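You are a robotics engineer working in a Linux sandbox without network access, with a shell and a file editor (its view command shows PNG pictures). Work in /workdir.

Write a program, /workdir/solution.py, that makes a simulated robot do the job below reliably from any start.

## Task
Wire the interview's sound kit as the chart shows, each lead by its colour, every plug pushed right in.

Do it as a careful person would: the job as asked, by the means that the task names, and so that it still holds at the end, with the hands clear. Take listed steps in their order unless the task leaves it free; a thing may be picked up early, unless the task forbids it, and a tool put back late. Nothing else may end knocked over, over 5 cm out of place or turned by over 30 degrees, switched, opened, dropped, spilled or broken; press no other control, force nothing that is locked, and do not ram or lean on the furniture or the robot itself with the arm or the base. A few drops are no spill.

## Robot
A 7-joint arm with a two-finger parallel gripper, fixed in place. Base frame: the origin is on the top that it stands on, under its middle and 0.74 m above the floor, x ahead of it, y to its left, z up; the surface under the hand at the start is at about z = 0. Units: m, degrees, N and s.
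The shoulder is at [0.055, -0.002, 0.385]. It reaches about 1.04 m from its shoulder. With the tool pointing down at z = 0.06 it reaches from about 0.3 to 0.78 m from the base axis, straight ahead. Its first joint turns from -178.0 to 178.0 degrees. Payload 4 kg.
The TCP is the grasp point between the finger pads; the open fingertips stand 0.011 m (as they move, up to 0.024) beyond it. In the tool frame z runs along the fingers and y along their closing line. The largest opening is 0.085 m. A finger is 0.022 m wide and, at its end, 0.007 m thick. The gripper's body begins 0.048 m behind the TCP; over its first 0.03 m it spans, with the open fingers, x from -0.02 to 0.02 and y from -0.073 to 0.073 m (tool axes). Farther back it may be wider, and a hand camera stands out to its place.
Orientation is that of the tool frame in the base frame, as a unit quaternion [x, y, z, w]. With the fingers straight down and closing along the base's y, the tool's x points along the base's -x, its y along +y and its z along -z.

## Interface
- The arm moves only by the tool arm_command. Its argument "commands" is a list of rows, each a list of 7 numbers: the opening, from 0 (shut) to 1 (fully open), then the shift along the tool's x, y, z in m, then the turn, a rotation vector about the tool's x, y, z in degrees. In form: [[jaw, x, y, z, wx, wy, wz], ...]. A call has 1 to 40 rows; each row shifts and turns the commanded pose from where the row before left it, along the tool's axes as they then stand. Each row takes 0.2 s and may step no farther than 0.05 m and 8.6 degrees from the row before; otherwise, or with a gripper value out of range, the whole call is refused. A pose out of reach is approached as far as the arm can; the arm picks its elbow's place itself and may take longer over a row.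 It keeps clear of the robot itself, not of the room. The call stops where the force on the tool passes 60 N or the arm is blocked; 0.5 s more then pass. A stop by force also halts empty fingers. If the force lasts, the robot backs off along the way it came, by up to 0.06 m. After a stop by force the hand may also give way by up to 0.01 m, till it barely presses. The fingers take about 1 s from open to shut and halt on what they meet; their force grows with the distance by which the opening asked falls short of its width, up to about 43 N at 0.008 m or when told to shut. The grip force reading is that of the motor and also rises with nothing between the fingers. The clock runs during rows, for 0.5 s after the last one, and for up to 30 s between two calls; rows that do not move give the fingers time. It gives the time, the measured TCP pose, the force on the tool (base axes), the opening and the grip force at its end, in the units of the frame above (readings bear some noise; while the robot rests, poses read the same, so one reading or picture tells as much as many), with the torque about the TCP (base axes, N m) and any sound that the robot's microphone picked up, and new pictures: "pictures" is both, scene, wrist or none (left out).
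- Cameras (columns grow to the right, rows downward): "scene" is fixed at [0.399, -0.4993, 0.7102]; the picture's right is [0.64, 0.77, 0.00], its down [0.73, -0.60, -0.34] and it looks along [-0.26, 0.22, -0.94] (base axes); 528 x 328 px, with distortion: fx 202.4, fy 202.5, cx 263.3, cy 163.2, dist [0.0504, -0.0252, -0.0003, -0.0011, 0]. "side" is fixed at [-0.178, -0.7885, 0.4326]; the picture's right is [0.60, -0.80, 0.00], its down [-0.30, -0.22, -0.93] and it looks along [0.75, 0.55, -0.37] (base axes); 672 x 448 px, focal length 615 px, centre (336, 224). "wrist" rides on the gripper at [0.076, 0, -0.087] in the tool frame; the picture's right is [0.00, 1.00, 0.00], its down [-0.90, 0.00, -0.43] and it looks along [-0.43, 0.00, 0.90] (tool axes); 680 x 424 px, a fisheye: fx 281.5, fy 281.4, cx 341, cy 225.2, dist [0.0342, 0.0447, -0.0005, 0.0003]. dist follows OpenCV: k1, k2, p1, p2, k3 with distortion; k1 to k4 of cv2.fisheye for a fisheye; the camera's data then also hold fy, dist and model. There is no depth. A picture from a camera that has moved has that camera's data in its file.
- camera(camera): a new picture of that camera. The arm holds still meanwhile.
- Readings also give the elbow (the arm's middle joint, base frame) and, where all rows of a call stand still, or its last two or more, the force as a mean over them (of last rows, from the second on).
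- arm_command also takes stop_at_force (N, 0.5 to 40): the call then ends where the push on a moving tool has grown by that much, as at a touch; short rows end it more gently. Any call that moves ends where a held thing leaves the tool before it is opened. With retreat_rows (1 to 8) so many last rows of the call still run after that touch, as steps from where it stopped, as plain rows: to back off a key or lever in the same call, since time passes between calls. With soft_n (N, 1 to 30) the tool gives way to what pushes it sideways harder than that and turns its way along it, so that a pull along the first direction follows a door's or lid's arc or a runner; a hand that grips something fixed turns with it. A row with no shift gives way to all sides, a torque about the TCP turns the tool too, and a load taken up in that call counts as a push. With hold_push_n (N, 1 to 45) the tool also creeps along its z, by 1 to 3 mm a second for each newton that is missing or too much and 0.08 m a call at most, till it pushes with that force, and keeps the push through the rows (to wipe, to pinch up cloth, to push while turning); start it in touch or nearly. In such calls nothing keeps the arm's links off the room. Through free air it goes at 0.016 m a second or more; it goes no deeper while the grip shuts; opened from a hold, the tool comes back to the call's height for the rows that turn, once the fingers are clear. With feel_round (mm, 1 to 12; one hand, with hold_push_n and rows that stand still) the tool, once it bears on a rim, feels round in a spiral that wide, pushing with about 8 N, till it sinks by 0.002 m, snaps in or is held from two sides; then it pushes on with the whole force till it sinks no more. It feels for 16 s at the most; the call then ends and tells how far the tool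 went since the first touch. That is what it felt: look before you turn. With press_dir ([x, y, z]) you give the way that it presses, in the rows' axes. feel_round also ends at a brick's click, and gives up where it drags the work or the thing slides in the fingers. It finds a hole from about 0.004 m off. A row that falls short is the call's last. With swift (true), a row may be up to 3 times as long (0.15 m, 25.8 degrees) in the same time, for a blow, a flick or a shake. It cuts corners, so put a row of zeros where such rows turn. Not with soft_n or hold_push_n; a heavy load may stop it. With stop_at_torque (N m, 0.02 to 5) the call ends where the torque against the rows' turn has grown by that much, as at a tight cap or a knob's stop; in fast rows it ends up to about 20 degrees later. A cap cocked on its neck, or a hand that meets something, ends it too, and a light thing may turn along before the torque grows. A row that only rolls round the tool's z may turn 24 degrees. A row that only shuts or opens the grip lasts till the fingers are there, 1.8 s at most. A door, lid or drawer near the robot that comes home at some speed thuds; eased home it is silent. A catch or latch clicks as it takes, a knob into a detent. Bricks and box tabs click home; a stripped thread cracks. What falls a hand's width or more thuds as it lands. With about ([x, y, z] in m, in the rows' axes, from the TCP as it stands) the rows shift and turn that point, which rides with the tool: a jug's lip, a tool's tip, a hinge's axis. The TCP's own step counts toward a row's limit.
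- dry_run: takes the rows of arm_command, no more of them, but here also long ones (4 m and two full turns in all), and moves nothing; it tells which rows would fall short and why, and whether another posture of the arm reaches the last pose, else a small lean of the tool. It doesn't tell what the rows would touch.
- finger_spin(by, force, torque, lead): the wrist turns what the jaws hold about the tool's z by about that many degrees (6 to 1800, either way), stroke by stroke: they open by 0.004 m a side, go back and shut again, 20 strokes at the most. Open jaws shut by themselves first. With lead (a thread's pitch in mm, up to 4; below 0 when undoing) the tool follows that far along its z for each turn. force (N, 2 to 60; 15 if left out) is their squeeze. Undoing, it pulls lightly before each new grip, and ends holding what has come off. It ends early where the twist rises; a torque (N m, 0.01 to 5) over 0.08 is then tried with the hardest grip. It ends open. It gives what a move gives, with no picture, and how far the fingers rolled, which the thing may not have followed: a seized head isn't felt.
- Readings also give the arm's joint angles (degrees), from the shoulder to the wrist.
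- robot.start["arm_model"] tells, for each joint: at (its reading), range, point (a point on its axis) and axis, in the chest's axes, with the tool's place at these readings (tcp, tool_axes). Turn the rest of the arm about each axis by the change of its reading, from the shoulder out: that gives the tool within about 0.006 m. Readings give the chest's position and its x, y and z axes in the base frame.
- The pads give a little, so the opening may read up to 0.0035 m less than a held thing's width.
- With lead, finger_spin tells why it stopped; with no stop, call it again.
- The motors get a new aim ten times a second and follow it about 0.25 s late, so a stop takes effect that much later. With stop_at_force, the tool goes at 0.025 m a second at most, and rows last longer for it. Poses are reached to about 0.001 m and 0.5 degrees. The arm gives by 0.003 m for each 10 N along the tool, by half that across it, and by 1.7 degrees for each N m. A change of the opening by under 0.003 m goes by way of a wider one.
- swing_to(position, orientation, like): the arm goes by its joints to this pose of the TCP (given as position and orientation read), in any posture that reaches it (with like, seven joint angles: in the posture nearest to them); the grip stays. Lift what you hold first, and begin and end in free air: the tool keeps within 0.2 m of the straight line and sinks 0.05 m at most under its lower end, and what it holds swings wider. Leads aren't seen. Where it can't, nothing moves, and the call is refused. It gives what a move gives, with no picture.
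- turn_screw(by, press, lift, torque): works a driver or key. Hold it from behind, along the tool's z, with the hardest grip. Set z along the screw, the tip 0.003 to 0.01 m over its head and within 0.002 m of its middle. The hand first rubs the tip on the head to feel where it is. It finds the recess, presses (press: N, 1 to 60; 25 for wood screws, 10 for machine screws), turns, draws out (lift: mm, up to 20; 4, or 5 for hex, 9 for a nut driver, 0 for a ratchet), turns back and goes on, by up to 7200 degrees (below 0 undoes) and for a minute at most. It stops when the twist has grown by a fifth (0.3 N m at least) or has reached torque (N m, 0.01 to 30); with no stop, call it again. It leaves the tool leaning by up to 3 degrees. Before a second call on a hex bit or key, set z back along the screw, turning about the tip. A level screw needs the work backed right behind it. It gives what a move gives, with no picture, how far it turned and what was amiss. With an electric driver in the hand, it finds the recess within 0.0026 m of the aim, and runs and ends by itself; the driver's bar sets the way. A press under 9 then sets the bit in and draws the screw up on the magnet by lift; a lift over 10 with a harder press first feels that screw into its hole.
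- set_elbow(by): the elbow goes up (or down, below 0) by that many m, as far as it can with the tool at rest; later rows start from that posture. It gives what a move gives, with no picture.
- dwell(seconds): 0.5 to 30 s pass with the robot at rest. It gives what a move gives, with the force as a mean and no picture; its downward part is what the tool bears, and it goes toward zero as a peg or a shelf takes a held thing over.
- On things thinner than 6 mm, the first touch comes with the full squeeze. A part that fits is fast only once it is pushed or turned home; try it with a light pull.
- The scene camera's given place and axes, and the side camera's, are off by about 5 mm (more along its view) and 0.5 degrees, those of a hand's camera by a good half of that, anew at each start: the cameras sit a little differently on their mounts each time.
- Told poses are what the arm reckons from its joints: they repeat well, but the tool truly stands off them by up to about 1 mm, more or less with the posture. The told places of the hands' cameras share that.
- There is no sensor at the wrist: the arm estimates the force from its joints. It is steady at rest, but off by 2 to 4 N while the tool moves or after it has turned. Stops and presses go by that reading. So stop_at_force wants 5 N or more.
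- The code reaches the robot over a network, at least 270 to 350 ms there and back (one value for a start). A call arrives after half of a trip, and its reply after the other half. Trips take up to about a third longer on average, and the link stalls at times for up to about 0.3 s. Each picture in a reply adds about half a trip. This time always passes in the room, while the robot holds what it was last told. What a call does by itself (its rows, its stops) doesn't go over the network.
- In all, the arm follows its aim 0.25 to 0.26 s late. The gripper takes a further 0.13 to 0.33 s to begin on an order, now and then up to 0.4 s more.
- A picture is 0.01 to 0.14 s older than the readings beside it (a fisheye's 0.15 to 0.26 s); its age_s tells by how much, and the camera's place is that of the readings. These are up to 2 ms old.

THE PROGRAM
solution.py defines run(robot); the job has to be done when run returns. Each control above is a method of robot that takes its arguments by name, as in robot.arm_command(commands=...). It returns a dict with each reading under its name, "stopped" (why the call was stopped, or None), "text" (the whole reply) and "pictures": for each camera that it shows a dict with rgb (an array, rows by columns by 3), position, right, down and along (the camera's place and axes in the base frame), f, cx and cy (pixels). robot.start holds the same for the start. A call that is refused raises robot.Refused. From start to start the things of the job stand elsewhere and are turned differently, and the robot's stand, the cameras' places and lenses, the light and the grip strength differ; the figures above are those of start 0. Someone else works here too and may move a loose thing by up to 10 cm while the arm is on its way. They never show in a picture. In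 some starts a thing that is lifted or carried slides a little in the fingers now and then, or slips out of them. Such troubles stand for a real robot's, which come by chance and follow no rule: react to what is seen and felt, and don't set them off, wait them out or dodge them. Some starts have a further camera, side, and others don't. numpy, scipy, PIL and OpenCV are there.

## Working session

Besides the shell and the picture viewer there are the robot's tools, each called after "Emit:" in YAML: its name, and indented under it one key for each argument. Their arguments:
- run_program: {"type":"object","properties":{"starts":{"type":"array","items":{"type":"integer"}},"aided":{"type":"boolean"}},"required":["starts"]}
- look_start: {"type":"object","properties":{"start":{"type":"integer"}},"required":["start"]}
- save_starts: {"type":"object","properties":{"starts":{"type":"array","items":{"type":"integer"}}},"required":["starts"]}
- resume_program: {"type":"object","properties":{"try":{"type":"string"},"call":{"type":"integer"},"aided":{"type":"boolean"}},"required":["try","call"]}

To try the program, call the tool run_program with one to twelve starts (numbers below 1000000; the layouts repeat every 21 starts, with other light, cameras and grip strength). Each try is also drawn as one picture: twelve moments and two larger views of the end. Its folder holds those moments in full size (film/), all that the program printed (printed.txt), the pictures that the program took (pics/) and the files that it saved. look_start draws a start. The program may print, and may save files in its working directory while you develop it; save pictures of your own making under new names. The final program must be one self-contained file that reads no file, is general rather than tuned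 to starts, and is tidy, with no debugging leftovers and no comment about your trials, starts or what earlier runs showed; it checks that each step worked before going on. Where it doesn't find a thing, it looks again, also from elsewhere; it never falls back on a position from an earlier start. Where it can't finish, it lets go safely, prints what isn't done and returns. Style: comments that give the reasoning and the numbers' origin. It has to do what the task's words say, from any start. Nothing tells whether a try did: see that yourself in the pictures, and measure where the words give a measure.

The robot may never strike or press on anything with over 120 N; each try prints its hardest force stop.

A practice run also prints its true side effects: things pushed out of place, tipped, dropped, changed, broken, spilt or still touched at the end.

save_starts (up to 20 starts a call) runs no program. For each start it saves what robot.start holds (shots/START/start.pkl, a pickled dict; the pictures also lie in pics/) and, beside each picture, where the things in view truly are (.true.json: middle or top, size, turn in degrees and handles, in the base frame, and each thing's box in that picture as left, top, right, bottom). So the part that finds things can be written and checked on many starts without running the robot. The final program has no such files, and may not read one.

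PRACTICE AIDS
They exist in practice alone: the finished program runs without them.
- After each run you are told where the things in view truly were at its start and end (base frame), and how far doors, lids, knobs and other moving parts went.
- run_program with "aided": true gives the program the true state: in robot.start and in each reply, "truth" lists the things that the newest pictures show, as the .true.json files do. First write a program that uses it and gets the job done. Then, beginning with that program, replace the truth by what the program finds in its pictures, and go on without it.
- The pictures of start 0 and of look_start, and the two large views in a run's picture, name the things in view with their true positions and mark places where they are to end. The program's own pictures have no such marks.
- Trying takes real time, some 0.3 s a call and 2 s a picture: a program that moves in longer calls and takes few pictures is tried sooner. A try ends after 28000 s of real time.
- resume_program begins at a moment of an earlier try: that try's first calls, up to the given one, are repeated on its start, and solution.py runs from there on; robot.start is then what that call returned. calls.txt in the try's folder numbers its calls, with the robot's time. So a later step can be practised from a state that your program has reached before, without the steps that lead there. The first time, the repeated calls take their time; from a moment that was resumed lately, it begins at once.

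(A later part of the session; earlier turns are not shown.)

Emit:
run_program:
  starts: [50001,50004,50005,50006,50008,50010,50011,50012,50015,50018,50020,50021]

```text
start 50001: the program ran to its end; ended at 724 s after 313 calls; force stops 0; side effects: none; picture: runs/020_start50001/film.png
truly, at the start (base frame, m): red lead middle [0.236, -0.363, 0.003]; red plug middle [0.226, -0.244, 0.007], turned -10.0 degrees; red plug middle [0.285, -0.254, 0.007], turned -10.0 degrees; yellow lead middle [0.356, -0.326, 0.003]; yellow plug middle [0.364, -0.207, 0.007], turned -18.0 degrees; yellow plug middle [0.421, -0.225, 0.007], turned -18.0 degrees; black lead middle [0.54, -0.308, 0.002]; black plug middle [0.493, -0.208, 0.006], turned 9.0 degrees; black plug middle [0.553, -0.198, 0.006], turned 9.0 degrees; blue lead middle [0.643, -0.401, 0.002]; blue plug middle [0.6, -0.297, 0.006], turned 7.0 degrees; blue plug middle [0.66, -0.29, 0.006], turned 7.0 degrees; green lead middle [0.894, -0.303, 0.002]; green plug middle [0.818, -0.22, 0.006], turned 27.0 degrees; green plug middle [0.871, -0.193, 0.006], turned 27.0 degrees; wiring chart middle [0.456, 0.119, 0.133], turned -2.0 degrees
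truly, at the end (base frame, m): red lead middle [0.268, -0.255, 0.019]; red plug middle [0.175, -0.15, 0.038], turned 0.0 degrees; red plug middle [0.363, -0.15, 0.038], turned 0.0 degrees; yellow lead middle [0.344, -0.261, 0.019]; yellow plug middle [0.275, -0.15, 0.038], turned 1.0 degrees; yellow plug middle [0.411, -0.15, 0.038], turned 0.0 degrees; black lead middle [0.525, -0.261, 0.02]; black plug middle [0.459, -0.16, 0.038], turned -1.0 degrees; black plug middle [0.595, -0.16, 0.038], turned -1.0 degrees; blue lead middle [0.596, -0.257, 0.022]; blue plug middle [0.507, -0.158, 0.038], turned 0.0 degrees; blue plug middle [0.684, -0.158, 0.038], turned 0.0 degrees; green lead middle [0.785, -0.264, 0.021]; green plug middle [0.736, -0.158, 0.038], turned 0.0 degrees; green plug middle [0.835, -0.158, 0.038], turned -1.0 degrees; wiring chart middle [0.456, 0.119, 0.133], turned -2.0 degrees
All ten plugs are home.

start 50004: the program ran to its end; ended at 694 s after 310 calls; force stops 0; side effects: none; picture: runs/020_start50004/film.png
truly, at the start (base frame, m): red lead middle [0.315, -0.43, 0.003]; red plug middle [0.287, -0.313, 0.007], turned 0.0 degrees; red plug middle [0.352, -0.315, 0.007], turned -4.0 degrees; yellow lead middle [0.284, -0.319, 0.003]; yellow plug middle [0.277, -0.199, 0.007], turned -8.0 degrees; yellow plug middle [0.335, -0.21, 0.007], turned -10.0 degrees; black lead middle [0.4, -0.329, 0.002]; black plug middle [0.402, -0.217, 0.006], turned -19.0 degrees; black plug middle [0.459, -0.237, 0.006], turned -19.0 degrees; blue lead middle [0.648, -0.319, 0.002]; blue plug middle [0.644, -0.207, 0.006], turned -14.0 degrees; blue plug middle [0.702, -0.221, 0.006], turned -14.0 degrees; green lead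 middle [0.776, -0.399, 0.002]; green plug middle [0.752, -0.289, 0.006], turned -3.0 degrees; green plug middle [0.812, -0.292, 0.006], turned -3.0 degrees; wiring chart middle [0.395, 0.113, 0.133], turned -2.0 degrees
truly, at the end (base frame, m): red lead middle [0.282, -0.254, 0.022]; red plug middle [0.175, -0.15, 0.038], turned 0.0 degrees; red plug middle [0.363, -0.15, 0.038], turned 0.0 degrees; yellow lead middle [0.321, -0.256, 0.02]; yellow plug middle [0.275, -0.15, 0.038], turned 0.0 degrees; yellow plug middle [0.411, -0.15, 0.038], turned 0.0 degrees; black lead middle [0.528, -0.261, 0.02]; black plug middle [0.459, -0.16, 0.038], turned -1.0 degrees; black plug middle [0.595, -0.16, 0.038], turned -1.0 degrees; blue lead middle [0.596, -0.256, 0.021]; blue plug middle [0.507, -0.158, 0.038], turned 0.0 degrees; blue plug middle [0.684, -0.158, 0.038], turned 0.0 degrees; green lead middle [0.784, -0.263, 0.02]; green plug middle [0.736, -0.158, 0.038], turned 0.0 degrees; green plug middle [0.835, -0.158, 0.038], turned -1.0 degrees; wiring chart middle [0.395, 0.113, 0.133], turned -2.0 degrees
All ten plugs are home.

start 50005: the program ran to its end; ended at 750 s after 331 calls; force stops 0; side effects: none; picture: runs/020_start50005/film.png
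truly, at the start (base frame, m): red lead middle [0.407, -0.12, 0.003]; red plug middle [0.288, -0.103, 0.007], turned 67.0 degrees; red plug middle [0.311, -0.048, 0.007], turned 67.0 degrees; yellow lead middle [0.536, -0.009, 0.003]; yellow plug middle [0.438, 0.061, 0.007], turned 40.0 degrees; yellow plug middle [0.484, 0.1, 0.007], turned 40.0 degrees; black lead middle [0.668, 0.161, 0.002]; black plug middle [0.558, 0.155, 0.006], turned 75.0 degrees; black plug middle [0.572, 0.214, 0.006], turned 77.0 degrees; blue lead middle [0.72, 0.139, 0.004]; blue plug middle [0.662, 0.236, 0.007], turned 20.0 degrees; blue plug middle [0.719, 0.25, 0.006], turned 15.0 degrees; green lead middle [0.829, 0.31, 0.002]; green plug middle [0.755, 0.394, 0.006], turned 26.0 degrees; green plug middle [0.809, 0.42, 0.006], turned 26.0 degrees; wiring chart middle [0.315, 0.4, 0.133], turned 43.0 degrees
truly, at the end (base frame, m): red lead middle [0.407, -0.026, 0.021]; red plug middle [0.265, -0.018, 0.038], turned 45.0 degrees; red plug middle [0.398, 0.115, 0.038], turned 45.0 degrees; yellow lead middle [0.463, 0.023, 0.019]; yellow plug middle [0.336, 0.053, 0.038], turned 45.0 degrees; yellow plug middle [0.432, 0.149, 0.038], turned 45.0 degrees; black lead middle [0.591, 0.151, 0.019]; black plug middle [0.473, 0.176, 0.038], turned 44.0 degrees; black plug middle [0.569, 0.272, 0.038], turned 44.0 degrees; blue lead middle [0.638, 0.203, 0.022]; blue plug middle [0.506, 0.211, 0.038], turned 44.0 degrees; blue plug middle [0.631, 0.336, 0.038], turned 45.0 degrees; green lead middle [0.776, 0.332, 0.021]; green plug middle [0.667, 0.373, 0.038], turned 44.0 degrees; green plug middle [0.737, 0.443, 0.038], turned 44.0 degrees; wiring chart middle [0.315, 0.4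, 0.133], turned 43.0 degrees
All ten plugs are home.

start 50006: the program ran to its end; ended at 609 s after 273 calls; force stops 0; side effects: none; picture: runs/020_start50006/film.png
truly, at the start (base frame, m): red lead middle [0.475, -0.095, 0.003]; red plug middle [0.359, -0.065, 0.007], turned 61.0 degrees; red plug middle [0.388, -0.013, 0.007], turned 61.0 degrees; yellow lead middle [0.53, 0.014, 0.003]; yellow plug middle [0.43, 0.081, 0.007], turned 42.0 degrees; yellow plug middle [0.475, 0.121, 0.007], turned 42.0 degrees; black lead middle [0.653, 0.154, 0.002]; black plug middle [0.545, 0.175, 0.006], turned 63.0 degrees; black plug middle [0.572, 0.228, 0.006], turned 63.0 degrees; blue lead middle [0.74, 0.251, 0.006]; blue plug middle [0.629, 0.254, 0.006], turned 71.0 degrees; blue plug middle [0.648, 0.311, 0.006], turned 71.0 degrees; green lead middle [0.808, 0.187, 0.002]; green plug middle [0.741, 0.277, 0.006], turned 21.0 degrees; green plug middle [0.797, 0.298, 0.006], turned 21.0 degrees
truly, at the end (base frame, m): red lead middle [0.37, 0.009, 0.019]; red plug middle [0.23, 0.018, 0.038], turned 45.0 degrees; red plug middle [0.363, 0.151, 0.038], turned 45.0 degrees; yellow lead middle [0.433, 0.065, 0.019]; yellow plug middle [0.301, 0.088, 0.038], turned 45.0 degrees; yellow plug middle [0.397, 0.184, 0.038], turned 45.0 degrees; black lead middle [0.556, 0.186, 0.02]; black plug middle [0.438, 0.211, 0.038], turned 45.0 degrees; black plug middle [0.534, 0.307, 0.038], turned 45.0 degrees; blue lead middle [0.604, 0.241, 0.024]; blue plug middle [0.47, 0.247, 0.038], turned 45.0 degrees; blue plug middle [0.595, 0.372, 0.038], turned 45.0 degrees; green lead middle [0.741, 0.369, 0.02]; green plug middle [0.632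, 0.409, 0.038], turned 45.0 degrees; green plug middle [0.702, 0.479, 0.038], turned 44.0 degrees; wiring chart middle [0.248, 0.415, 0.133], turned 47.0 degrees
All ten plugs are home.

start 50008: the program ran to its end; ended at 787 s after 361 calls; force stops 0; side effects: none; picture: runs/020_start50008/film.png
truly, at the start (base frame, m): red lead middle [0.479, -0.19, 0.002]; red plug middle [0.404, -0.096, 0.007], turned 24.0 degrees; red plug middle [0.458, -0.072, 0.007], turned 24.0 degrees; yellow lead middle [0.507, -0.063, 0.003]; yellow plug middle [0.4, -0.004, 0.007], turned 43.0 degrees; yellow plug middle [0.444, 0.037, 0.007], turned 43.0 degrees; black lead middle [0.638, 0.105, 0.002]; black plug middle [0.529, 0.118, 0.006], turned 68.0 degrees; black plug middle [0.551, 0.173, 0.006], turned 68.0 degrees; blue lead middle [0.732, 0.2, 0.002]; blue plug middle [0.622, 0.223, 0.006], turned 63.0 degrees; blue plug middle [0.649, 0.276, 0.006], turned 63.0 degrees; green lead middle [0.793, 0.298, 0.002]; green plug middle [0.686, 0.33, 0.006], turned 58.0 degrees; green plug middle [0.718, 0.381, 0.006], turned 58.0 degrees; wiring chart middle [0.258, 0.351, 0.133], turned 45.0 degrees
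truly, at the end (base frame, m): red lead middle [0.406, -0.027, 0.021]; red plug middle [0.265, -0.018, 0.038], turned 45.0 degrees; red plug middle [0.398, 0.115, 0.038], turned 45.0 degrees; yellow lead middle [0.466, 0.026, 0.019]; yellow plug middle [0.336, 0.053, 0.038], turned 45.0 degrees; yellow plug middle [0.432, 0.149, 0.038], turned 45.0 degrees; black lead middle [0.592, 0.151, 0.02]; black plug middle [0.473, 0.176, 0.038], turned 45.0 degrees; black plug middle [0.569, 0.272, 0.038], turned 44.0 degrees; blue lead middle [0.638, 0.204, 0.02]; blue plug middle [0.506, 0.211, 0.038], turned 45.0 degrees; blue plug middle [0.631, 0.336, 0.038], turned 45.0 degrees; green lead middle [0.776, 0.332, 0.02]; green plug middle [0.668, 0.373, 0.038], turned 45.0 degrees; green plug middle [0.737, 0.443, 0.038], turned 45.0 degrees; wiring chart middle [0.258, 0.351, 0.133], turned 45.0 degrees
All ten plugs are home.

start 50010: the program ran to its end; ended at 548 s after 237 calls; force stops 0; side effects: none; picture: runs/020_start50010/film.png
truly, at the start (base frame, m): red lead middle [0.504, -0.158, 0.004]; red plug middle [0.383, -0.153, 0.007], turned 75.0 degrees; red plug middle [0.4, -0.102, 0.007], turned 73.0 degrees; yellow lead middle [0.544, -0.113, 0.003]; yellow plug middle [0.441, -0.056, 0.007], turned 46.0 degrees; yellow plug middle [0.476, -0.014, 0.007], turned 48.0 degrees; black lead middle [0.651, 0.057, 0.004]; black plug middle [0.536, 0.06, 0.006], turned 74.0 degrees; black plug middle [0.566, 0.128, 0.007], turned 68.0 degrees; blue lead middle [0.655, 0.073, 0.005]; blue plug middle [0.602, 0.176, 0.006], turned 13.0 degrees; blue plug middle [0.669, 0.182, 0.006], turned 6.0 degrees; green lead middle [0.82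, 0.231, 0.002]; green plug middle [0.711, 0.258, 0.006], turned 61.0 degrees; green plug middle [0.741, 0.31, 0.006], turned 61.0 degrees; wiring chart middle [0.349, 0.367, 0.133], turned 47.0 degrees
truly, at the end (base frame, m): red lead middle [0.441, -0.061, 0.019]; red plug middle [0.3, -0.053, 0.038], turned 45.0 degrees; red plug middle [0.433, 0.08, 0.038], turned 45.0 degrees; yellow lead middle [0.497, -0.014, 0.019]; yellow plug middle [0.371, 0.018, 0.038], turned 45.0 degrees; yellow plug middle [0.467, 0.114, 0.038], turned 45.0 degrees; black lead middle [0.627, 0.116, 0.02]; black plug middle [0.508, 0.14, 0.038], turned 44.0 degrees; black plug middle [0.605, 0.237, 0.038], turned 45.0 degrees; blue lead middle [0.673, 0.169, 0.02]; blue plug middle [0.541, 0.176, 0.038], turned 45.0 degrees; blue plug middle [0.666, 0.301, 0.038], turned 45.0 degrees; green lead middle [0.813, 0.299, 0.022]; green plug middle [0.703, 0.338, 0.038], turned 45.0 degrees; green plug middle [0.773, 0.408, 0.038], turned 44.0 degrees; wiring chart middle [0.349, 0.367, 0.133], turned 47.0 degrees
All ten plugs are home.

start 50011: the program ran to its end; ended at 726 s after 309 calls; force stops 0; side effects: none; picture: runs/020_start50011/film.png
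truly, at the start (base frame, m): red lead middle [0.444, -0.071, 0.003]; red plug middle [0.321, -0.071, 0.007], turned 77.0 degrees; red plug middle [0.343, -0.014, 0.007], turned 76.0 degrees; yellow lead middle [0.549, -0.08, 0.004]; yellow plug middle [0.492, 0.026, 0.007], turned 18.0 degrees; yellow plug middle [0.55, 0.04, 0.007], turned 11.0 degrees; black lead middle [0.629, 0.118, 0.002]; black plug middle [0.541, 0.185, 0.006], turned 37.0 degrees; black plug middle [0.589, 0.221, 0.006], turned 37.0 degrees; blue lead middle [0.732, 0.1, 0.002]; blue plug middle [0.657, 0.184, 0.006], turned 26.0 degrees; blue plug middle [0.711, 0.21, 0.006], turned 26.0 degrees; green lead middle [0.908, 0.257, 0.002]; green plug middle [0.796, 0.269, 0.006], turned 68.0 degrees; green plug middle [0.819, 0.325, 0.006], turned 68.0 degrees; wiring chart middle [0.285, 0.372, 0.133], turned 46.0 degrees
truly, at the end (base frame, m): red lead middle [0.405, -0.027, 0.022]; red plug middle [0.265, -0.018, 0.038], turned 45.0 degrees; red plug middle [0.398, 0.115, 0.038], turned 45.0 degrees; yellow lead middle [0.464, 0.024, 0.019]; yellow plug middle [0.336, 0.053, 0.038], turned 45.0 degrees; yellow plug middle [0.432, 0.149, 0.038], turned 45.0 degrees; black lead middle [0.593, 0.153, 0.02]; black plug middle [0.473, 0.176, 0.038], turned 45.0 degrees; black plug middle [0.569, 0.272, 0.038], turned 45.0 degrees; blue lead middle [0.643, 0.243, 0.032]; blue plug middle [0.506, 0.212, 0.038], turned 45.0 degrees; blue plug middle [0.631, 0.337, 0.038], turned 45.0 degrees; green lead middle [0.728, 0.319, 0.021]; green plug middle [0.667, 0.373, 0.038], turned 44.0 degrees; green plug middle [0.737, 0.443, 0.038], turned 45.0 degrees; wiring chart middle [0.285, 0.372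, 0.133], turned 46.0 degrees
All ten plugs are home.

start 50012: the program ran to its end; ended at 628 s after 275 calls; force stops 0; side effects: none; picture: runs/020_start50012/film.png
truly, at the start (base frame, m): red lead middle [0.43, -0.082, 0.003]; red plug middle [0.311, -0.068, 0.007], turned 68.0 degrees; red plug middle [0.333, -0.012, 0.007], turned 68.0 degrees; yellow lead middle [0.59, -0.053, 0.003]; yellow plug middle [0.487, 0.008, 0.007], turned 45.0 degrees; yellow plug middle [0.529, 0.05, 0.007], turned 45.0 degrees; black lead middle [0.552, 0.063, 0.002]; black plug middle [0.442, 0.098, 0.006], turned 34.0 degrees; black plug middle [0.492, 0.132, 0.006], turned 34.0 degrees; blue lead middle [0.753, 0.126, 0.002]; blue plug middle [0.678, 0.21, 0.006], turned 26.0 degrees; blue plug middle [0.732, 0.236, 0.006], turned 26.0 degrees; green lead middle [0.831, 0.36, 0.002]; green plug middle [0.719, 0.352, 0.006], turned 79.0 degrees; green plug middle [0.731, 0.411, 0.006], turned 79.0 degrees
truly, at the end (base frame, m): red lead middle [0.406, -0.027, 0.022]; red plug middle [0.265, -0.018, 0.038], turned 45.0 degrees; red plug middle [0.398, 0.115, 0.038], turned 45.0 degrees; yellow lead middle [0.463, 0.023, 0.019]; yellow plug middle [0.336, 0.053, 0.038], turned 45.0 degrees; yellow plug middle [0.432, 0.149, 0.038], turned 45.0 degrees; black lead middle [0.579, 0.171, 0.024]; black plug middle [0.569, 0.272, 0.038], turned 44.0 degrees; black plug middle [0.473, 0.176, 0.038], turned 45.0 degrees; blue lead middle [0.638, 0.204, 0.02]; blue plug middle [0.506, 0.211, 0.038], turned 45.0 degrees; blue plug middle [0.631, 0.336, 0.038], turned 45.0 degrees; green lead middle [0.777, 0.334, 0.02]; green plug middle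 [0.667, 0.373, 0.038], turned 45.0 degrees; green plug middle [0.738, 0.443, 0.038], turned 45.0 degrees; wiring chart middle [0.274, 0.364, 0.133], turned 46.0 degrees
All ten plugs are home.

start 50015: the program ran to its end; ended at 539 s after 239 calls; force stops 0; side effects: none; picture: runs/020_start50015/film.png
truly, at the start (base frame, m): red lead middle [0.347, -0.131, 0.003]; red plug middle [0.254, -0.056, 0.007], turned 37.0 degrees; red plug middle [0.302, -0.02, 0.007], turned 37.0 degrees; yellow lead middle [0.508, 0.057, 0.003]; yellow plug middle [0.403, 0.113, 0.007], turned 49.0 degrees; yellow plug middle [0.442, 0.159, 0.007], turned 46.0 degrees; black lead middle [0.564, 0.118, 0.002]; black plug middle [0.484, 0.195, 0.006], turned 29.0 degrees; black plug middle [0.536, 0.224, 0.006], turned 30.0 degrees; blue lead middle [0.685, 0.084, 0.002]; blue plug middle [0.612, 0.169, 0.006], turned 24.0 degrees; blue plug middle [0.667, 0.194, 0.006], turned 24.0 degrees; green lead middle [0.839, 0.167, -0.001]; green plug middle [0.75, 0.235, 0.006], turned 38.0 degrees; green plug middle [0.798, 0.271, 0.006], turned 38.0 degrees
truly, at the end (base frame, m): red lead middle [0.37, 0.009, 0.021]; red plug middle [0.23, 0.018, 0.038], turned 45.0 degrees; red plug middle [0.363, 0.151, 0.038], turned 45.0 degrees; yellow lead middle [0.428, 0.058, 0.019]; yellow plug middle [0.301, 0.088, 0.038], turned 45.0 degrees; yellow plug middle [0.397, 0.184, 0.038], turned 45.0 degrees; black lead middle [0.556, 0.186, 0.02]; black plug middle [0.438, 0.211, 0.038], turned 45.0 degrees; black plug middle [0.534, 0.307, 0.039], turned 44.0 degrees; blue lead middle [0.602, 0.239, 0.021]; blue plug middle [0.47, 0.247, 0.038],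 turned 45.0 degrees; blue plug middle [0.595, 0.372, 0.038], turned 45.0 degrees; green lead middle [0.741, 0.369, 0.02]; green plug middle [0.632, 0.409, 0.038], turned 45.0 degrees; green plug middle [0.702, 0.479, 0.038], turned 45.0 degrees; wiring chart middle [0.278, 0.436, 0.133], turned 48.0 degrees
All ten plugs are home.

start 50018: the program ran to its end; ended at 787 s after 343 calls; force stops 0; side effects: none; picture: runs/020_start50018/film.png
truly, at the start (base frame, m): red lead middle [0.42, -0.122, 0.003]; red plug middle [0.338, -0.034, 0.007], turned 29.0 degrees; red plug middle [0.39, -0.005, 0.007], turned 29.0 degrees; yellow lead middle [0.537, -0.07, 0.003]; yellow plug middle [0.445, 0.008, 0.007], turned 35.0 degrees; yellow plug middle [0.494, 0.043, 0.007], turned 35.0 degrees; black lead middle [0.644, 0.06, 0.002]; black plug middle [0.542, 0.101, 0.006], turned 52.0 degrees; black plug middle [0.579, 0.148, 0.006], turned 52.0 degrees; blue lead middle [0.792, 0.148, 0.002]; blue plug middle [0.68, 0.164, 0.006], turned 66.0 degrees; blue plug middle [0.704, 0.219, 0.006], turned 66.0 degrees; green lead middle [0.895, 0.338, 0.002]; green plug middle [0.783, 0.335, 0.006], turned 76.0 degrees; green plug middle [0.797, 0.393, 0.006], turned 76.0 degrees
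truly, at the end (base frame, m): red lead middle [0.406, -0.026, 0.021]; red plug middle [0.265, -0.018, 0.038], turned 45.0 degrees; red plug middle [0.398, 0.115, 0.038], turned 45.0 degrees; yellow lead middle [0.464, 0.024, 0.019]; yellow plug middle [0.336, 0.053, 0.038], turned 45.0 degrees; yellow plug middle [0.432, 0.149, 0.038], turned 45.0 degrees; black lead middle [0.592, 0.152, 0.02]; black plug middle [0.473, 0.176, 0.038], turned 44.0 degrees; black plug middle [0.569, 0.272, 0.038], turned 45.0 degrees; blue lead middle [0.639, 0.204, 0.022]; blue plug middle [0.506, 0.211, 0.038], turned 45.0 degrees; blue plug middle [0.631, 0.336, 0.038], turned 45.0 degrees; green lead middle [0.777, 0.333, 0.02]; green plug middle [0.667, 0.373, 0.038], turned 45.0 degrees; green plug middle [0.737, 0.443, 0.038], turned 44.0 degrees; wiring chart middle [0.291, 0.379, 0.133], turned 46.0 degrees
All ten plugs are home.

start 50020: the program ran to its end; ended at 812 s after 364 calls; force stops 0; side effects: none; picture: runs/020_start50020/film.png
truly, at the start (base frame, m): red lead middle [0.198, -0.391, 0.003]; red plug middle [0.17, -0.274, 0.007], turned -1.0 degrees; red plug middle [0.229, -0.275, 0.007], turned -1.0 degrees; yellow lead middle [0.322, -0.34, 0.003]; yellow plug middle [0.276, -0.229, 0.007], turned 8.0 degrees; yellow plug middle [0.335, -0.221, 0.007], turned 8.0 degrees; black lead middle [0.446, -0.387, 0.002]; black plug middle [0.454, -0.277, 0.006], turned -20.0 degrees; black plug middle [0.51, -0.298, 0.006], turned -20.0 degrees; blue lead middle [0.551, -0.408, 0.002]; blue plug middle [0.556, -0.296, 0.006], turned -18.0 degrees; blue plug middle [0.613, -0.315, 0.006], turned -18.0 degrees; green lead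 middle [0.796, -0.315, 0.002]; green plug middle [0.799, -0.202, 0.006], turned -17.0 degrees; green plug middle [0.856, -0.22, 0.006], turned -17.0 degrees
truly, at the end (base frame, m): red lead middle [0.268, -0.255, 0.02]; red plug middle [0.175, -0.15, 0.038], turned 0.0 degrees; red plug middle [0.363, -0.15, 0.038], turned 0.0 degrees; yellow lead middle [0.355, -0.259, 0.02]; yellow plug middle [0.275, -0.15, 0.038], turned 1.0 degrees; yellow plug middle [0.411, -0.15, 0.038], turned 0.0 degrees; black lead middle [0.525, -0.261, 0.02]; black plug middle [0.459, -0.16, 0.038], turned 0.0 degrees; black plug middle [0.595, -0.16, 0.038], turned -1.0 degrees; blue lead middle [0.596, -0.257, 0.022]; blue plug middle [0.507, -0.158, 0.038], turned 0.0 degrees; blue plug middle [0.684, -0.158, 0.038], turned 0.0 degrees; green lead middle [0.785, -0.263, 0.02]; green plug middle [0.736, -0.158, 0.038], turned 0.0 degrees; green plug middle [0.835, -0.158, 0.038], turned 0.0 degrees; wiring chart middle [0.463, 0.105, 0.133], turned -3.0 degrees
All ten plugs are home.

start 50021: the program ran to its end; ended at 833 s after 363 calls; force stops 0; side effects: none; picture: runs/020_start50021/film.png
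truly, at the start (base frame, m): red lead middle [0.197, -0.366, 0.003]; red plug middle [0.173, -0.249, 0.007], turned -3.0 degrees; red plug middle [0.233, -0.252, 0.007], turned -3.0 degrees; yellow lead middle [0.339, -0.366, 0.003]; yellow plug middle [0.289, -0.257, 0.007], turned 10.0 degrees; yellow plug middle [0.348, -0.246, 0.007], turned 10.0 degrees; black lead middle [0.505, -0.392, 0.002]; black plug middle [0.448, -0.297, 0.006], turned 15.0 degrees; black plug middle [0.506, -0.282, 0.006], turned 15.0 degrees; blue lead middle [0.643, -0.333, 0.002]; blue plug middle [0.611, -0.225, 0.006], turned 1.0 degrees; blue plug middle [0.671, -0.224, 0.006], turned 1.0 degrees; green lead middle [0.867, -0.353, 0.002]; green plug middle [0.798, -0.264, 0.006], turned 22.0 degrees; green plug middle [0.853, -0.241, 0.006], turned 22.0 degrees; wiring chart middle [0.453, 0.106, 0.133], turned 1.0 degrees
truly, at the end (base frame, m): red lead middle [0.267, -0.256, 0.021]; red plug middle [0.175, -0.15, 0.038], turned 0.0 degrees; red plug middle [0.363, -0.15, 0.038], turned 0.0 degrees; yellow lead middle [0.346, -0.261, 0.019]; yellow plug middle [0.275, -0.15, 0.038], turned 0.0 degrees; yellow plug middle [0.411, -0.15, 0.038], turned 0.0 degrees; black lead middle [0.525, -0.261, 0.02]; black plug middle [0.459, -0.16, 0.038], turned 0.0 degrees; black plug middle [0.595, -0.16, 0.039], turned -1.0 degrees; blue lead middle [0.596, -0.257, 0.022]; blue plug middle [0.507, -0.158, 0.038], turned 0.0 degrees; blue plug middle [0.684, -0.158, 0.038], turned 0.0 degrees; green lead middle [0.785, -0.263, 0.021]; green plug middle [0.736, -0.158, 0.038], turned 0.0 degrees; green plug middle [0.835, -0.158, 0.038], turned -1.0 degrees; wiring chart middle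 [0.453, 0.106, 0.133], turned 1.0 degrees
All ten plugs are home.
```

```bash
cd /workdir; md5sum solution.py
```

```text
1c1f24e367951b910c22611bba19c3af  solution.py
```

Emit:
run_program:
  starts: [699994,699995,699999,700001,700005,700006,700008,700009,700011]

```text
start 699994: the program ran to its end; ended at 713 s after 328 calls; force stops 0; side effects: none; picture: runs/021_start699994/film.png
truly, at the start (base frame, m): red lead middle [0.382, -0.156, 0.003]; red plug middle [0.29, -0.078, 0.007], turned 35.0 degrees; red plug middle [0.339, -0.044, 0.007], turned 35.0 degrees; yellow lead middle [0.453, 0.007, 0.003]; yellow plug middle [0.355, 0.076, 0.007], turned 40.0 degrees; yellow plug middle [0.401, 0.115, 0.007], turned 40.0 degrees; black lead middle [0.587, 0.091, 0.002]; black plug middle [0.486, 0.136, 0.006], turned 50.0 degrees; black plug middle [0.525, 0.182, 0.006], turned 50.0 degrees; blue lead middle [0.707, 0.117, 0.002]; blue plug middle [0.638, 0.206, 0.006], turned 22.0 degrees; blue plug middle [0.694, 0.228, 0.006], turned 22.0 degrees; green lead middle [0.79, 0.353, 0.002]; green plug middle [0.702, 0.424, 0.006], turned 35.0 degrees; green plug middle [0.751, 0.459, 0.006], turned 35.0 degrees; wiring chart middle [0.268, 0.43, 0.133], turned 43.0 degrees
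truly, at the end (base frame, m): red lead middle [0.37, 0.009, 0.019]; red plug middle [0.23, 0.018, 0.038], turned 45.0 degrees; red plug middle [0.363, 0.151, 0.038], turned 45.0 degrees; yellow lead middle [0.433, 0.064, 0.02]; yellow plug middle [0.301, 0.088, 0.038], turned 46.0 degrees; yellow plug middle [0.397, 0.184, 0.038], turned 45.0 degrees; black lead middle [0.553, 0.183, 0.02]; black plug middle [0.438, 0.211, 0.038], turned 45.0 degrees; black plug middle [0.533, 0.306, 0.038], turned 41.0 degrees; blue lead middle [0.603, 0.24, 0.019]; blue plug middle [0.47, 0.247, 0.038], turned 45.0 degrees; blue plug middle [0.595, 0.372, 0.038], turned 45.0 degrees; green lead middle [0.742, 0.369, 0.02]; green plug middle [0.632, 0.408, 0.038], turned 45.0 degrees; green plug middle [0.702, 0.479, 0.038], turned 45.0 degrees; wiring chart middle [0.268, 0.43, 0.133], turned 43.0 degrees
All ten plugs are home.

start 699995: the program ran to its end; ended at 581 s after 256 calls; force stops 0; side effects: none; picture: runs/021_start699995/film.png
truly, at the start (base frame, m): red lead middle [0.373, -0.112, 0.003]; red plug middle [0.261, -0.069, 0.007], turned 54.0 degrees; red plug middle [0.295, -0.02, 0.007], turned 54.0 degrees; yellow lead middle [0.433, -0.035, 0.003]; yellow plug middle [0.335, 0.034, 0.007], turned 40.0 degrees; yellow plug middle [0.381, 0.073, 0.007], turned 40.0 degrees; black lead middle [0.601, 0.139, 0.002]; black plug middle [0.514, 0.207, 0.006], turned 36.0 degrees; black plug middle [0.562, 0.242, 0.006], turned 36.0 degrees; blue lead middle [0.684, 0.232, 0.002]; blue plug middle [0.614, 0.32, 0.006], turned 23.0 degrees; blue plug middle [0.669, 0.343, 0.006], turned 23.0 degrees; green lead middle [0.806,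 0.386, 0.002]; green plug middle [0.695, 0.396, 0.006], turned 69.0 degrees; green plug middle [0.716, 0.453, 0.006], turned 69.0 degrees
truly, at the end (base frame, m): red lead middle [0.372, 0.01, 0.021]; red plug middle [0.23, 0.018, 0.038], turned 45.0 degrees; red plug middle [0.363, 0.151, 0.038], turned 45.0 degrees; yellow lead middle [0.427, 0.057, 0.019]; yellow plug middle [0.301, 0.088, 0.038], turned 45.0 degrees; yellow plug middle [0.397, 0.184, 0.038], turned 45.0 degrees; black lead middle [0.558, 0.188, 0.02]; black plug middle [0.438, 0.211, 0.038], turned 45.0 degrees; black plug middle [0.534, 0.307, 0.038], turned 44.0 degrees; blue lead middle [0.602, 0.238, 0.022]; blue plug middle [0.47, 0.247, 0.038], turned 45.0 degrees; blue plug middle [0.595, 0.372, 0.038], turned 45.0 degrees; green lead middle [0.741, 0.368, 0.02]; green plug middle [0.632, 0.409, 0.038], turned 45.0 degrees; green plug middle [0.702, 0.479, 0.038], turned 45.0 degrees; wiring chart middle [0.263, 0.436, 0.133], turned 44.0 degrees
All ten plugs are home.

start 699999: the program ran to its end; ended at 764 s after 344 calls; force stops 0; side effects: none; picture: runs/021_start699999/film.png
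truly, at the start (base frame, m): red lead middle [0.393, -0.08, 0.003]; red plug middle [0.287, -0.023, 0.007], turned 47.0 degrees; red plug middle [0.328, 0.021, 0.007], turned 47.0 degrees; yellow lead middle [0.512, -0.006, 0.003]; yellow plug middle [0.406, 0.048, 0.007], turned 52.0 degrees; yellow plug middle [0.445, 0.092, 0.007], turned 44.0 degrees; black lead middle [0.607, 0.032, 0.002]; black plug middle [0.526, 0.093, 0.006], turned 34.0 degrees; black plug middle [0.568, 0.145, 0.006], turned 26.0 degrees; blue lead middle [0.753, 0.189, 0.002]; blue plug middle [0.647, 0.226, 0.006], turned 55.0 degrees; blue plug middle [0.682, 0.275, 0.006], turned 55.0 degrees; green lead middle [0.79, 0.33, 0.002]; green plug middle [0.678, 0.345, 0.006], turned 67.0 degrees; green plug middle [0.702, 0.4, 0.006], turned 67.0 degrees
truly, at the end (base frame, m): red lead middle [0.369, 0.008, 0.019]; red plug middle [0.23, 0.018, 0.038], turned 45.0 degrees; red plug middle [0.363, 0.151, 0.038], turned 45.0 degrees; yellow lead middle [0.434, 0.071, 0.023]; yellow plug middle [0.301, 0.088, 0.038], turned 46.0 degrees; yellow plug middle [0.397, 0.184, 0.038], turned 45.0 degrees; black lead middle [0.556, 0.186, 0.02]; black plug middle [0.438, 0.211, 0.038], turned 45.0 degrees; black plug middle [0.534, 0.307, 0.038], turned 44.0 degrees; blue lead middle [0.608, 0.245, 0.022]; blue plug middle [0.471, 0.247, 0.038], turned 46.0 degrees; blue plug middle [0.595, 0.372, 0.038], turned 45.0 degrees; green lead middle [0.741, 0.369, 0.02]; green plug middle [0.632, 0.409, 0.038], turned 45.0 degrees; green plug middle [0.702, 0.479, 0.038], turned 45.0 degrees; wiring chart middle [0.275, 0.442, 0.133], turned 44.0 degrees
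All ten plugs are home.

start 700001: the program ran to its end; ended at 521 s after 236 calls; force stops 0; side effects: none; picture: runs/021_start700001/film.png
truly, at the start (base frame, m): red lead middle [0.431, -0.058, 0.004]; red plug middle [0.314, -0.047, 0.007], turned 73.0 degrees; red plug middle [0.322, -0.012, 0.007], turned 78.0 degrees; yellow lead middle [0.474, 0.006, 0.003]; yellow plug middle [0.387, 0.09, 0.007], turned 35.0 degrees; yellow plug middle [0.439, 0.121, 0.007], turned 31.0 degrees; black lead middle [0.624, 0.13, 0.002]; black plug middle [0.527, 0.182, 0.006], turned 46.0 degrees; black plug middle [0.568, 0.225, 0.006], turned 46.0 degrees; blue lead middle [0.663, 0.213, 0.002]; blue plug middle [0.583, 0.292, 0.006], turned 30.0 degrees; blue plug middle [0.635, 0.322, 0.006], turned 30.0 degrees; green lead middle [0.805, 0.284, 0.002]; green plug middle [0.714, 0.351, 0.006], turned 38.0 degrees; green plug middle [0.762, 0.388, 0.006], turned 38.0 degrees; wiring chart middle [0.262, 0.41, 0.133], turned 46.0 degrees
truly, at the end (base frame, m): red lead middle [0.37, 0.008, 0.022]; red plug middle [0.23, 0.018, 0.038], turned 45.0 degrees; red plug middle [0.363, 0.151, 0.038], turned 45.0 degrees; yellow lead middle [0.428, 0.058, 0.019]; yellow plug middle [0.301, 0.088, 0.038], turned 45.0 degrees; yellow plug middle [0.397, 0.184, 0.038], turned 45.0 degrees; black lead middle [0.555, 0.187, 0.016]; black plug middle [0.438, 0.211, 0.038], turned 45.0 degrees; black plug middle [0.534, 0.307, 0.036], turned 44.0 degrees; blue lead middle [0.603, 0.24, 0.02]; blue plug middle [0.47, 0.247, 0.038], turned 45.0 degrees; blue plug middle [0.595, 0.372, 0.038], turned 45.0 degrees; green lead middle [0.742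, 0.369, 0.02]; green plug middle [0.632, 0.409, 0.038], turned 45.0 degrees; green plug middle [0.702, 0.479, 0.038], turned 45.0 degrees; wiring chart middle [0.262, 0.41, 0.133], turned 46.0 degrees
All ten plugs are home.

start 700005: the program ran to its end; ended at 589 s after 272 calls; force stops 0; side effects: none; picture: runs/021_start700005/film.png
truly, at the start (base frame, m): red lead middle [0.364, -0.097, 0.003]; red plug middle [0.274, -0.017, 0.007], turned 34.0 degrees; red plug middle [0.323, 0.016, 0.007], turned 34.0 degrees; yellow lead middle [0.46, 0.006, 0.003]; yellow plug middle [0.377, 0.092, 0.007], turned 29.0 degrees; yellow plug middle [0.43, 0.122, 0.007], turned 29.0 degrees; black lead middle [0.592, 0.063, 0.002]; black plug middle [0.526, 0.151, 0.006], turned 21.0 degrees; black plug middle [0.582, 0.172, 0.006], turned 21.0 degrees; blue lead middle [0.684, 0.252, 0.003]; blue plug middle [0.576, 0.282, 0.006], turned 57.0 degrees; blue plug middle [0.607, 0.333, 0.006], turned 60.0 degrees; green lead middle [0.739, 0.24, 0.003]; green plug middle [0.687, 0.339, 0.007], turned 12.0 degrees; green plug middle [0.745, 0.353, 0.006], turned 13.0 degrees
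truly, at the end (base frame, m): red lead middle [0.37, 0.008, 0.022]; red plug middle [0.23, 0.018, 0.038], turned 45.0 degrees; red plug middle [0.363, 0.151, 0.038], turned 45.0 degrees; yellow lead middle [0.428, 0.058, 0.019]; yellow plug middle [0.301, 0.088, 0.038], turned 45.0 degrees; yellow plug middle [0.397, 0.185, 0.038], turned 45.0 degrees; black lead middle [0.556, 0.186, 0.021]; black plug middle [0.438, 0.211, 0.038], turned 45.0 degrees; black plug middle [0.534, 0.307, 0.038], turned 44.0 degrees; blue lead middle [0.614, 0.262, 0.023]; blue plug middle [0.47, 0.247, 0.038], turned 45.0 degrees; blue plug middle [0.595, 0.372, 0.038], turned 45.0 degrees; green lead middle [0.716, 0.355, 0.021]; green plug middle [0.632, 0.409, 0.038], turned 45.0 degrees; green plug middle [0.702, 0.479, 0.038], turned 45.0 degrees; wiring chart middle [0.257, 0.411, 0.133], turned 45.0 degrees
All ten plugs are home.

start 700006: the program ran to its end; ended at 614 s after 274 calls; force stops 0; side effects: none; picture: runs/021_start700006/film.png
truly, at the start (base frame, m): red lead middle [0.361, -0.09, 0.003]; red plug middle [0.253, -0.037, 0.007], turned 49.0 degrees; red plug middle [0.292, 0.008, 0.007], turned 49.0 degrees; yellow lead middle [0.454, -0.066, 0.003]; yellow plug middle [0.39, 0.035, 0.007], turned 18.0 degrees; yellow plug middle [0.447, 0.054, 0.007], turned 18.0 degrees; black lead middle [0.565, 0.048, 0.002]; black plug middle [0.467, 0.098, 0.006], turned 47.0 degrees; black plug middle [0.508, 0.142, 0.006], turned 47.0 degrees; blue lead middle [0.614, 0.161, 0.002]; blue plug middle [0.529, 0.234, 0.006], turned 33.0 degrees; blue plug middle [0.579, 0.267, 0.006], turned 33.0 degrees; green lead middle [0.762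, 0.244, 0.002]; green plug middle [0.681, 0.322, 0.006], turned 31.0 degrees; green plug middle [0.733, 0.352, 0.006], turned 31.0 degrees; wiring chart middle [0.285, 0.433, 0.133], turned 43.0 degrees
truly, at the end (base frame, m): red lead middle [0.372, 0.01, 0.021]; red plug middle [0.23, 0.018, 0.038], turned 45.0 degrees; red plug middle [0.363, 0.151, 0.038], turned 45.0 degrees; yellow lead middle [0.427, 0.058, 0.019]; yellow plug middle [0.301, 0.088, 0.038], turned 45.0 degrees; yellow plug middle [0.397, 0.185, 0.038], turned 45.0 degrees; black lead middle [0.557, 0.188, 0.02]; black plug middle [0.438, 0.211, 0.038], turned 45.0 degrees; black plug middle [0.534, 0.307, 0.038], turned 44.0 degrees; blue lead middle [0.602, 0.239, 0.02]; blue plug middle [0.47, 0.247, 0.038], turned 45.0 degrees; blue plug middle [0.595, 0.372, 0.038], turned 44.0 degrees; green lead middle [0.742, 0.369, 0.02]; green plug middle [0.632, 0.409, 0.038], turned 45.0 degrees; green plug middle [0.702, 0.479, 0.038], turned 45.0 degrees; wiring chart middle [0.285, 0.433, 0.133], turned 43.0 degrees
All ten plugs are home.

start 700008: the program ran to its end; ended at 517 s after 236 calls; force stops 0; side effects: none; picture: runs/021_start700008/film.png
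truly, at the start (base frame, m): red lead middle [0.485, -0.048, 0.006]; red plug middle [0.364, -0.061, 0.007], turned 84.0 degrees; red plug middle [0.376, -0.004, 0.007], turned 81.0 degrees; yellow lead middle [0.535, 0.017, 0.004]; yellow plug middle [0.43, 0.068, 0.007], turned 51.0 degrees; yellow plug middle [0.461, 0.114, 0.007], turned 51.0 degrees; black lead middle [0.543, 0.119, 0.002]; black plug middle [0.465, 0.197, 0.006], turned 29.0 degrees; black plug middle [0.517, 0.226, 0.006], turned 29.0 degrees; blue lead middle [0.701, 0.267, 0.002]; blue plug middle [0.589, 0.267, 0.006], turned 74.0 degrees; blue plug middle [0.605, 0.324, 0.006], turned 74.0 degrees; green lead middle [0.82, 0.355, 0.002]; green plug middle [0.708, 0.35, 0.006], turned 77.0 degrees; green plug middle [0.721, 0.409, 0.006], turned 77.0 degrees
truly, at the end (base frame, m): red lead middle [0.37, 0.008, 0.022]; red plug middle [0.23, 0.018, 0.038], turned 45.0 degrees; red plug middle [0.363, 0.151, 0.038], turned 45.0 degrees; yellow lead middle [0.427, 0.058, 0.019]; yellow plug middle [0.301, 0.088, 0.038], turned 45.0 degrees; yellow plug middle [0.397, 0.184, 0.038], turned 45.0 degrees; black lead middle [0.556, 0.187, 0.019]; black plug middle [0.438, 0.211, 0.038], turned 45.0 degrees; black plug middle [0.534, 0.307, 0.038], turned 45.0 degrees; blue lead middle [0.604, 0.24, 0.022]; blue plug middle [0.47, 0.247, 0.038], turned 45.0 degrees; blue plug middle [0.595, 0.372, 0.038], turned 45.0 degrees; green lead middle [0.742, 0.369, 0.02]; green plug middle [0.632, 0.409, 0.038], turned 45.0 degrees; green plug middle [0.702, 0.479, 0.038], turned 46.0 degrees; wiring chart middle [0.251, 0.404, 0.133], turned 49.0 degrees
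All ten plugs are home.

start 700009: the program ran to its end; ended at 612 s after 273 calls; force stops 0; side effects: none; picture: runs/021_start700009/film.png
truly, at the start (base frame, m): red lead middle [0.412, -0.063, 0.003]; red plug middle [0.314, 0.006, 0.007], turned 40.0 degrees; red plug middle [0.359, 0.045, 0.007], turned 40.0 degrees; yellow lead middle [0.548, 0.05, 0.003]; yellow plug middle [0.43, 0.074, 0.007], turned 65.0 degrees; yellow plug middle [0.456, 0.127, 0.007], turned 60.0 degrees; black lead middle [0.629, 0.084, 0.004]; black plug middle [0.542, 0.149, 0.006], turned 40.0 degrees; black plug middle [0.589, 0.189, 0.006], turned 31.0 degrees; blue lead middle [0.601, 0.174, 0.002]; blue plug middle [0.502, 0.222, 0.006], turned 42.0 degrees; blue plug middle [0.539, 0.27, 0.006], turned 49.0 degrees; green lead middle [0.758, 0.251, 0.002]; green plug middle [0.666, 0.314, 0.006], turned 40.0 degrees; green plug middle [0.712, 0.353, 0.006], turned 40.0 degrees; wiring chart middle [0.258, 0.419, 0.133], turned 47.0 degrees
truly, at the end (base frame, m): red lead middle [0.371, 0.01, 0.021]; red plug middle [0.23, 0.018, 0.038], turned 45.0 degrees; red plug middle [0.363, 0.151, 0.038], turned 45.0 degrees; yellow lead middle [0.428, 0.059, 0.019]; yellow plug middle [0.301, 0.088, 0.038], turned 45.0 degrees; yellow plug middle [0.397, 0.185, 0.038], turned 45.0 degrees; black lead middle [0.556, 0.186, 0.02]; black plug middle [0.438, 0.211, 0.038], turned 45.0 degrees; black plug middle [0.534, 0.307, 0.038], turned 44.0 degrees; blue lead middle [0.602, 0.239, 0.021]; blue plug middle [0.47, 0.247, 0.038], turned 45.0 degrees; blue plug middle [0.595, 0.372, 0.038], turned 45.0 degrees; green lead middle [0.743,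 0.37, 0.021]; green plug middle [0.632, 0.409, 0.038], turned 45.0 degrees; green plug middle [0.702, 0.479, 0.038], turned 45.0 degrees; wiring chart middle [0.258, 0.419, 0.133], turned 47.0 degrees
All ten plugs are home.

start 700011: the program ran to its end; ended at 732 s after 324 calls; force stops 0; side effects: none; picture: runs/021_start700011/film.png
truly, at the start (base frame, m): red lead middle [0.448, -0.166, 0.003]; red plug middle [0.339, -0.116, 0.007], turned 51.0 degrees; red plug middle [0.377, -0.07, 0.007], turned 51.0 degrees; yellow lead middle [0.563, 0.011, 0.004]; yellow plug middle [0.438, 0.017, 0.007], turned 77.0 degrees; yellow plug middle [0.463, 0.067, 0.007], turned 77.0 degrees; black lead middle [0.618, 0.052, 0.004]; black plug middle [0.533, 0.119, 0.006], turned 35.0 degrees; black plug middle [0.576, 0.155, 0.006], turned 36.0 degrees; blue lead middle [0.722, 0.179, 0.002]; blue plug middle [0.623, 0.232, 0.006], turned 46.0 degrees; blue plug middle [0.664, 0.275, 0.006], turned 46.0 degrees; green lead middle [0.848, 0.268, 0.002]; green plug middle [0.771, 0.35, 0.006], turned 27.0 degrees; green plug middle [0.824, 0.378, 0.006], turned 27.0 degrees
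truly, at the end (base frame, m): red lead middle [0.405, -0.027, 0.019]; red plug middle [0.265, -0.018, 0.038], turned 45.0 degrees; red plug middle [0.398, 0.115, 0.038], turned 45.0 degrees; yellow lead middle [0.477, 0.053, 0.021]; yellow plug middle [0.336, 0.053, 0.038], turned 45.0 degrees; yellow plug middle [0.432, 0.149, 0.038], turned 45.0 degrees; black lead middle [0.576, 0.141, 0.021]; black plug middle [0.473, 0.176, 0.038], turned 44.0 degrees; black plug middle [0.569, 0.272, 0.039], turned 44.0 degrees; blue lead middle [0.638, 0.204, 0.021]; blue plug middle [0.506, 0.211, 0.038], turned 45.0 degrees; blue plug middle [0.631, 0.336, 0.038], turned 45.0 degrees; green lead middle [0.777, 0.333, 0.02]; green plug middle [0.668, 0.373, 0.038], turned 45.0 degrees; green plug middle [0.737, 0.443, 0.038], turned 44.0 degrees
All ten plugs are home.
```

```bash
cd /workdir && md5sum solution.py keep/final_020.py && wc -l solution.py && ls runs | tail -25 && ls runs/021_start699994 runs/021_start699994/film && cat runs/021_start*/printed.txt | head -50
```

```text
1c1f24e367951b910c22611bba19c3af  solution.py
1c1f24e367951b910c22611bba19c3af  keep/final_020.py
1327 solution.py
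019_start1028
019_start2107
019_start2109
019_start2110
020_start50001
020_start50004
020_start50005
020_start50006
020_start50008
020_start50010
020_start50011
020_start50012
020_start50015
020_start50018
020_start50020
020_start50021
021_start699994
021_start699995
021_start699999
021_start700001
021_start700005
021_start700006
021_start700008
021_start700009
021_start700011
runs/021_start699994:
calls.txt
film
film.png
pics
printed.txt
solution.py

runs/021_start699994/film:
00_0s.png
01_32s.png
02_64s.png
03_94s.png
04_137s.png
05_177s.png
06_229s.png
07_286s.png
08_364s.png
09_484s.png
10_605s.png
11_713s.png
All ten plugs are home.
All ten plugs are home.
All ten plugs are home.
All ten plugs are home.
All ten plugs are home.
All ten plugs are home.
All ten plugs are home.
All ten plugs are home.
All ten plugs are home.
```

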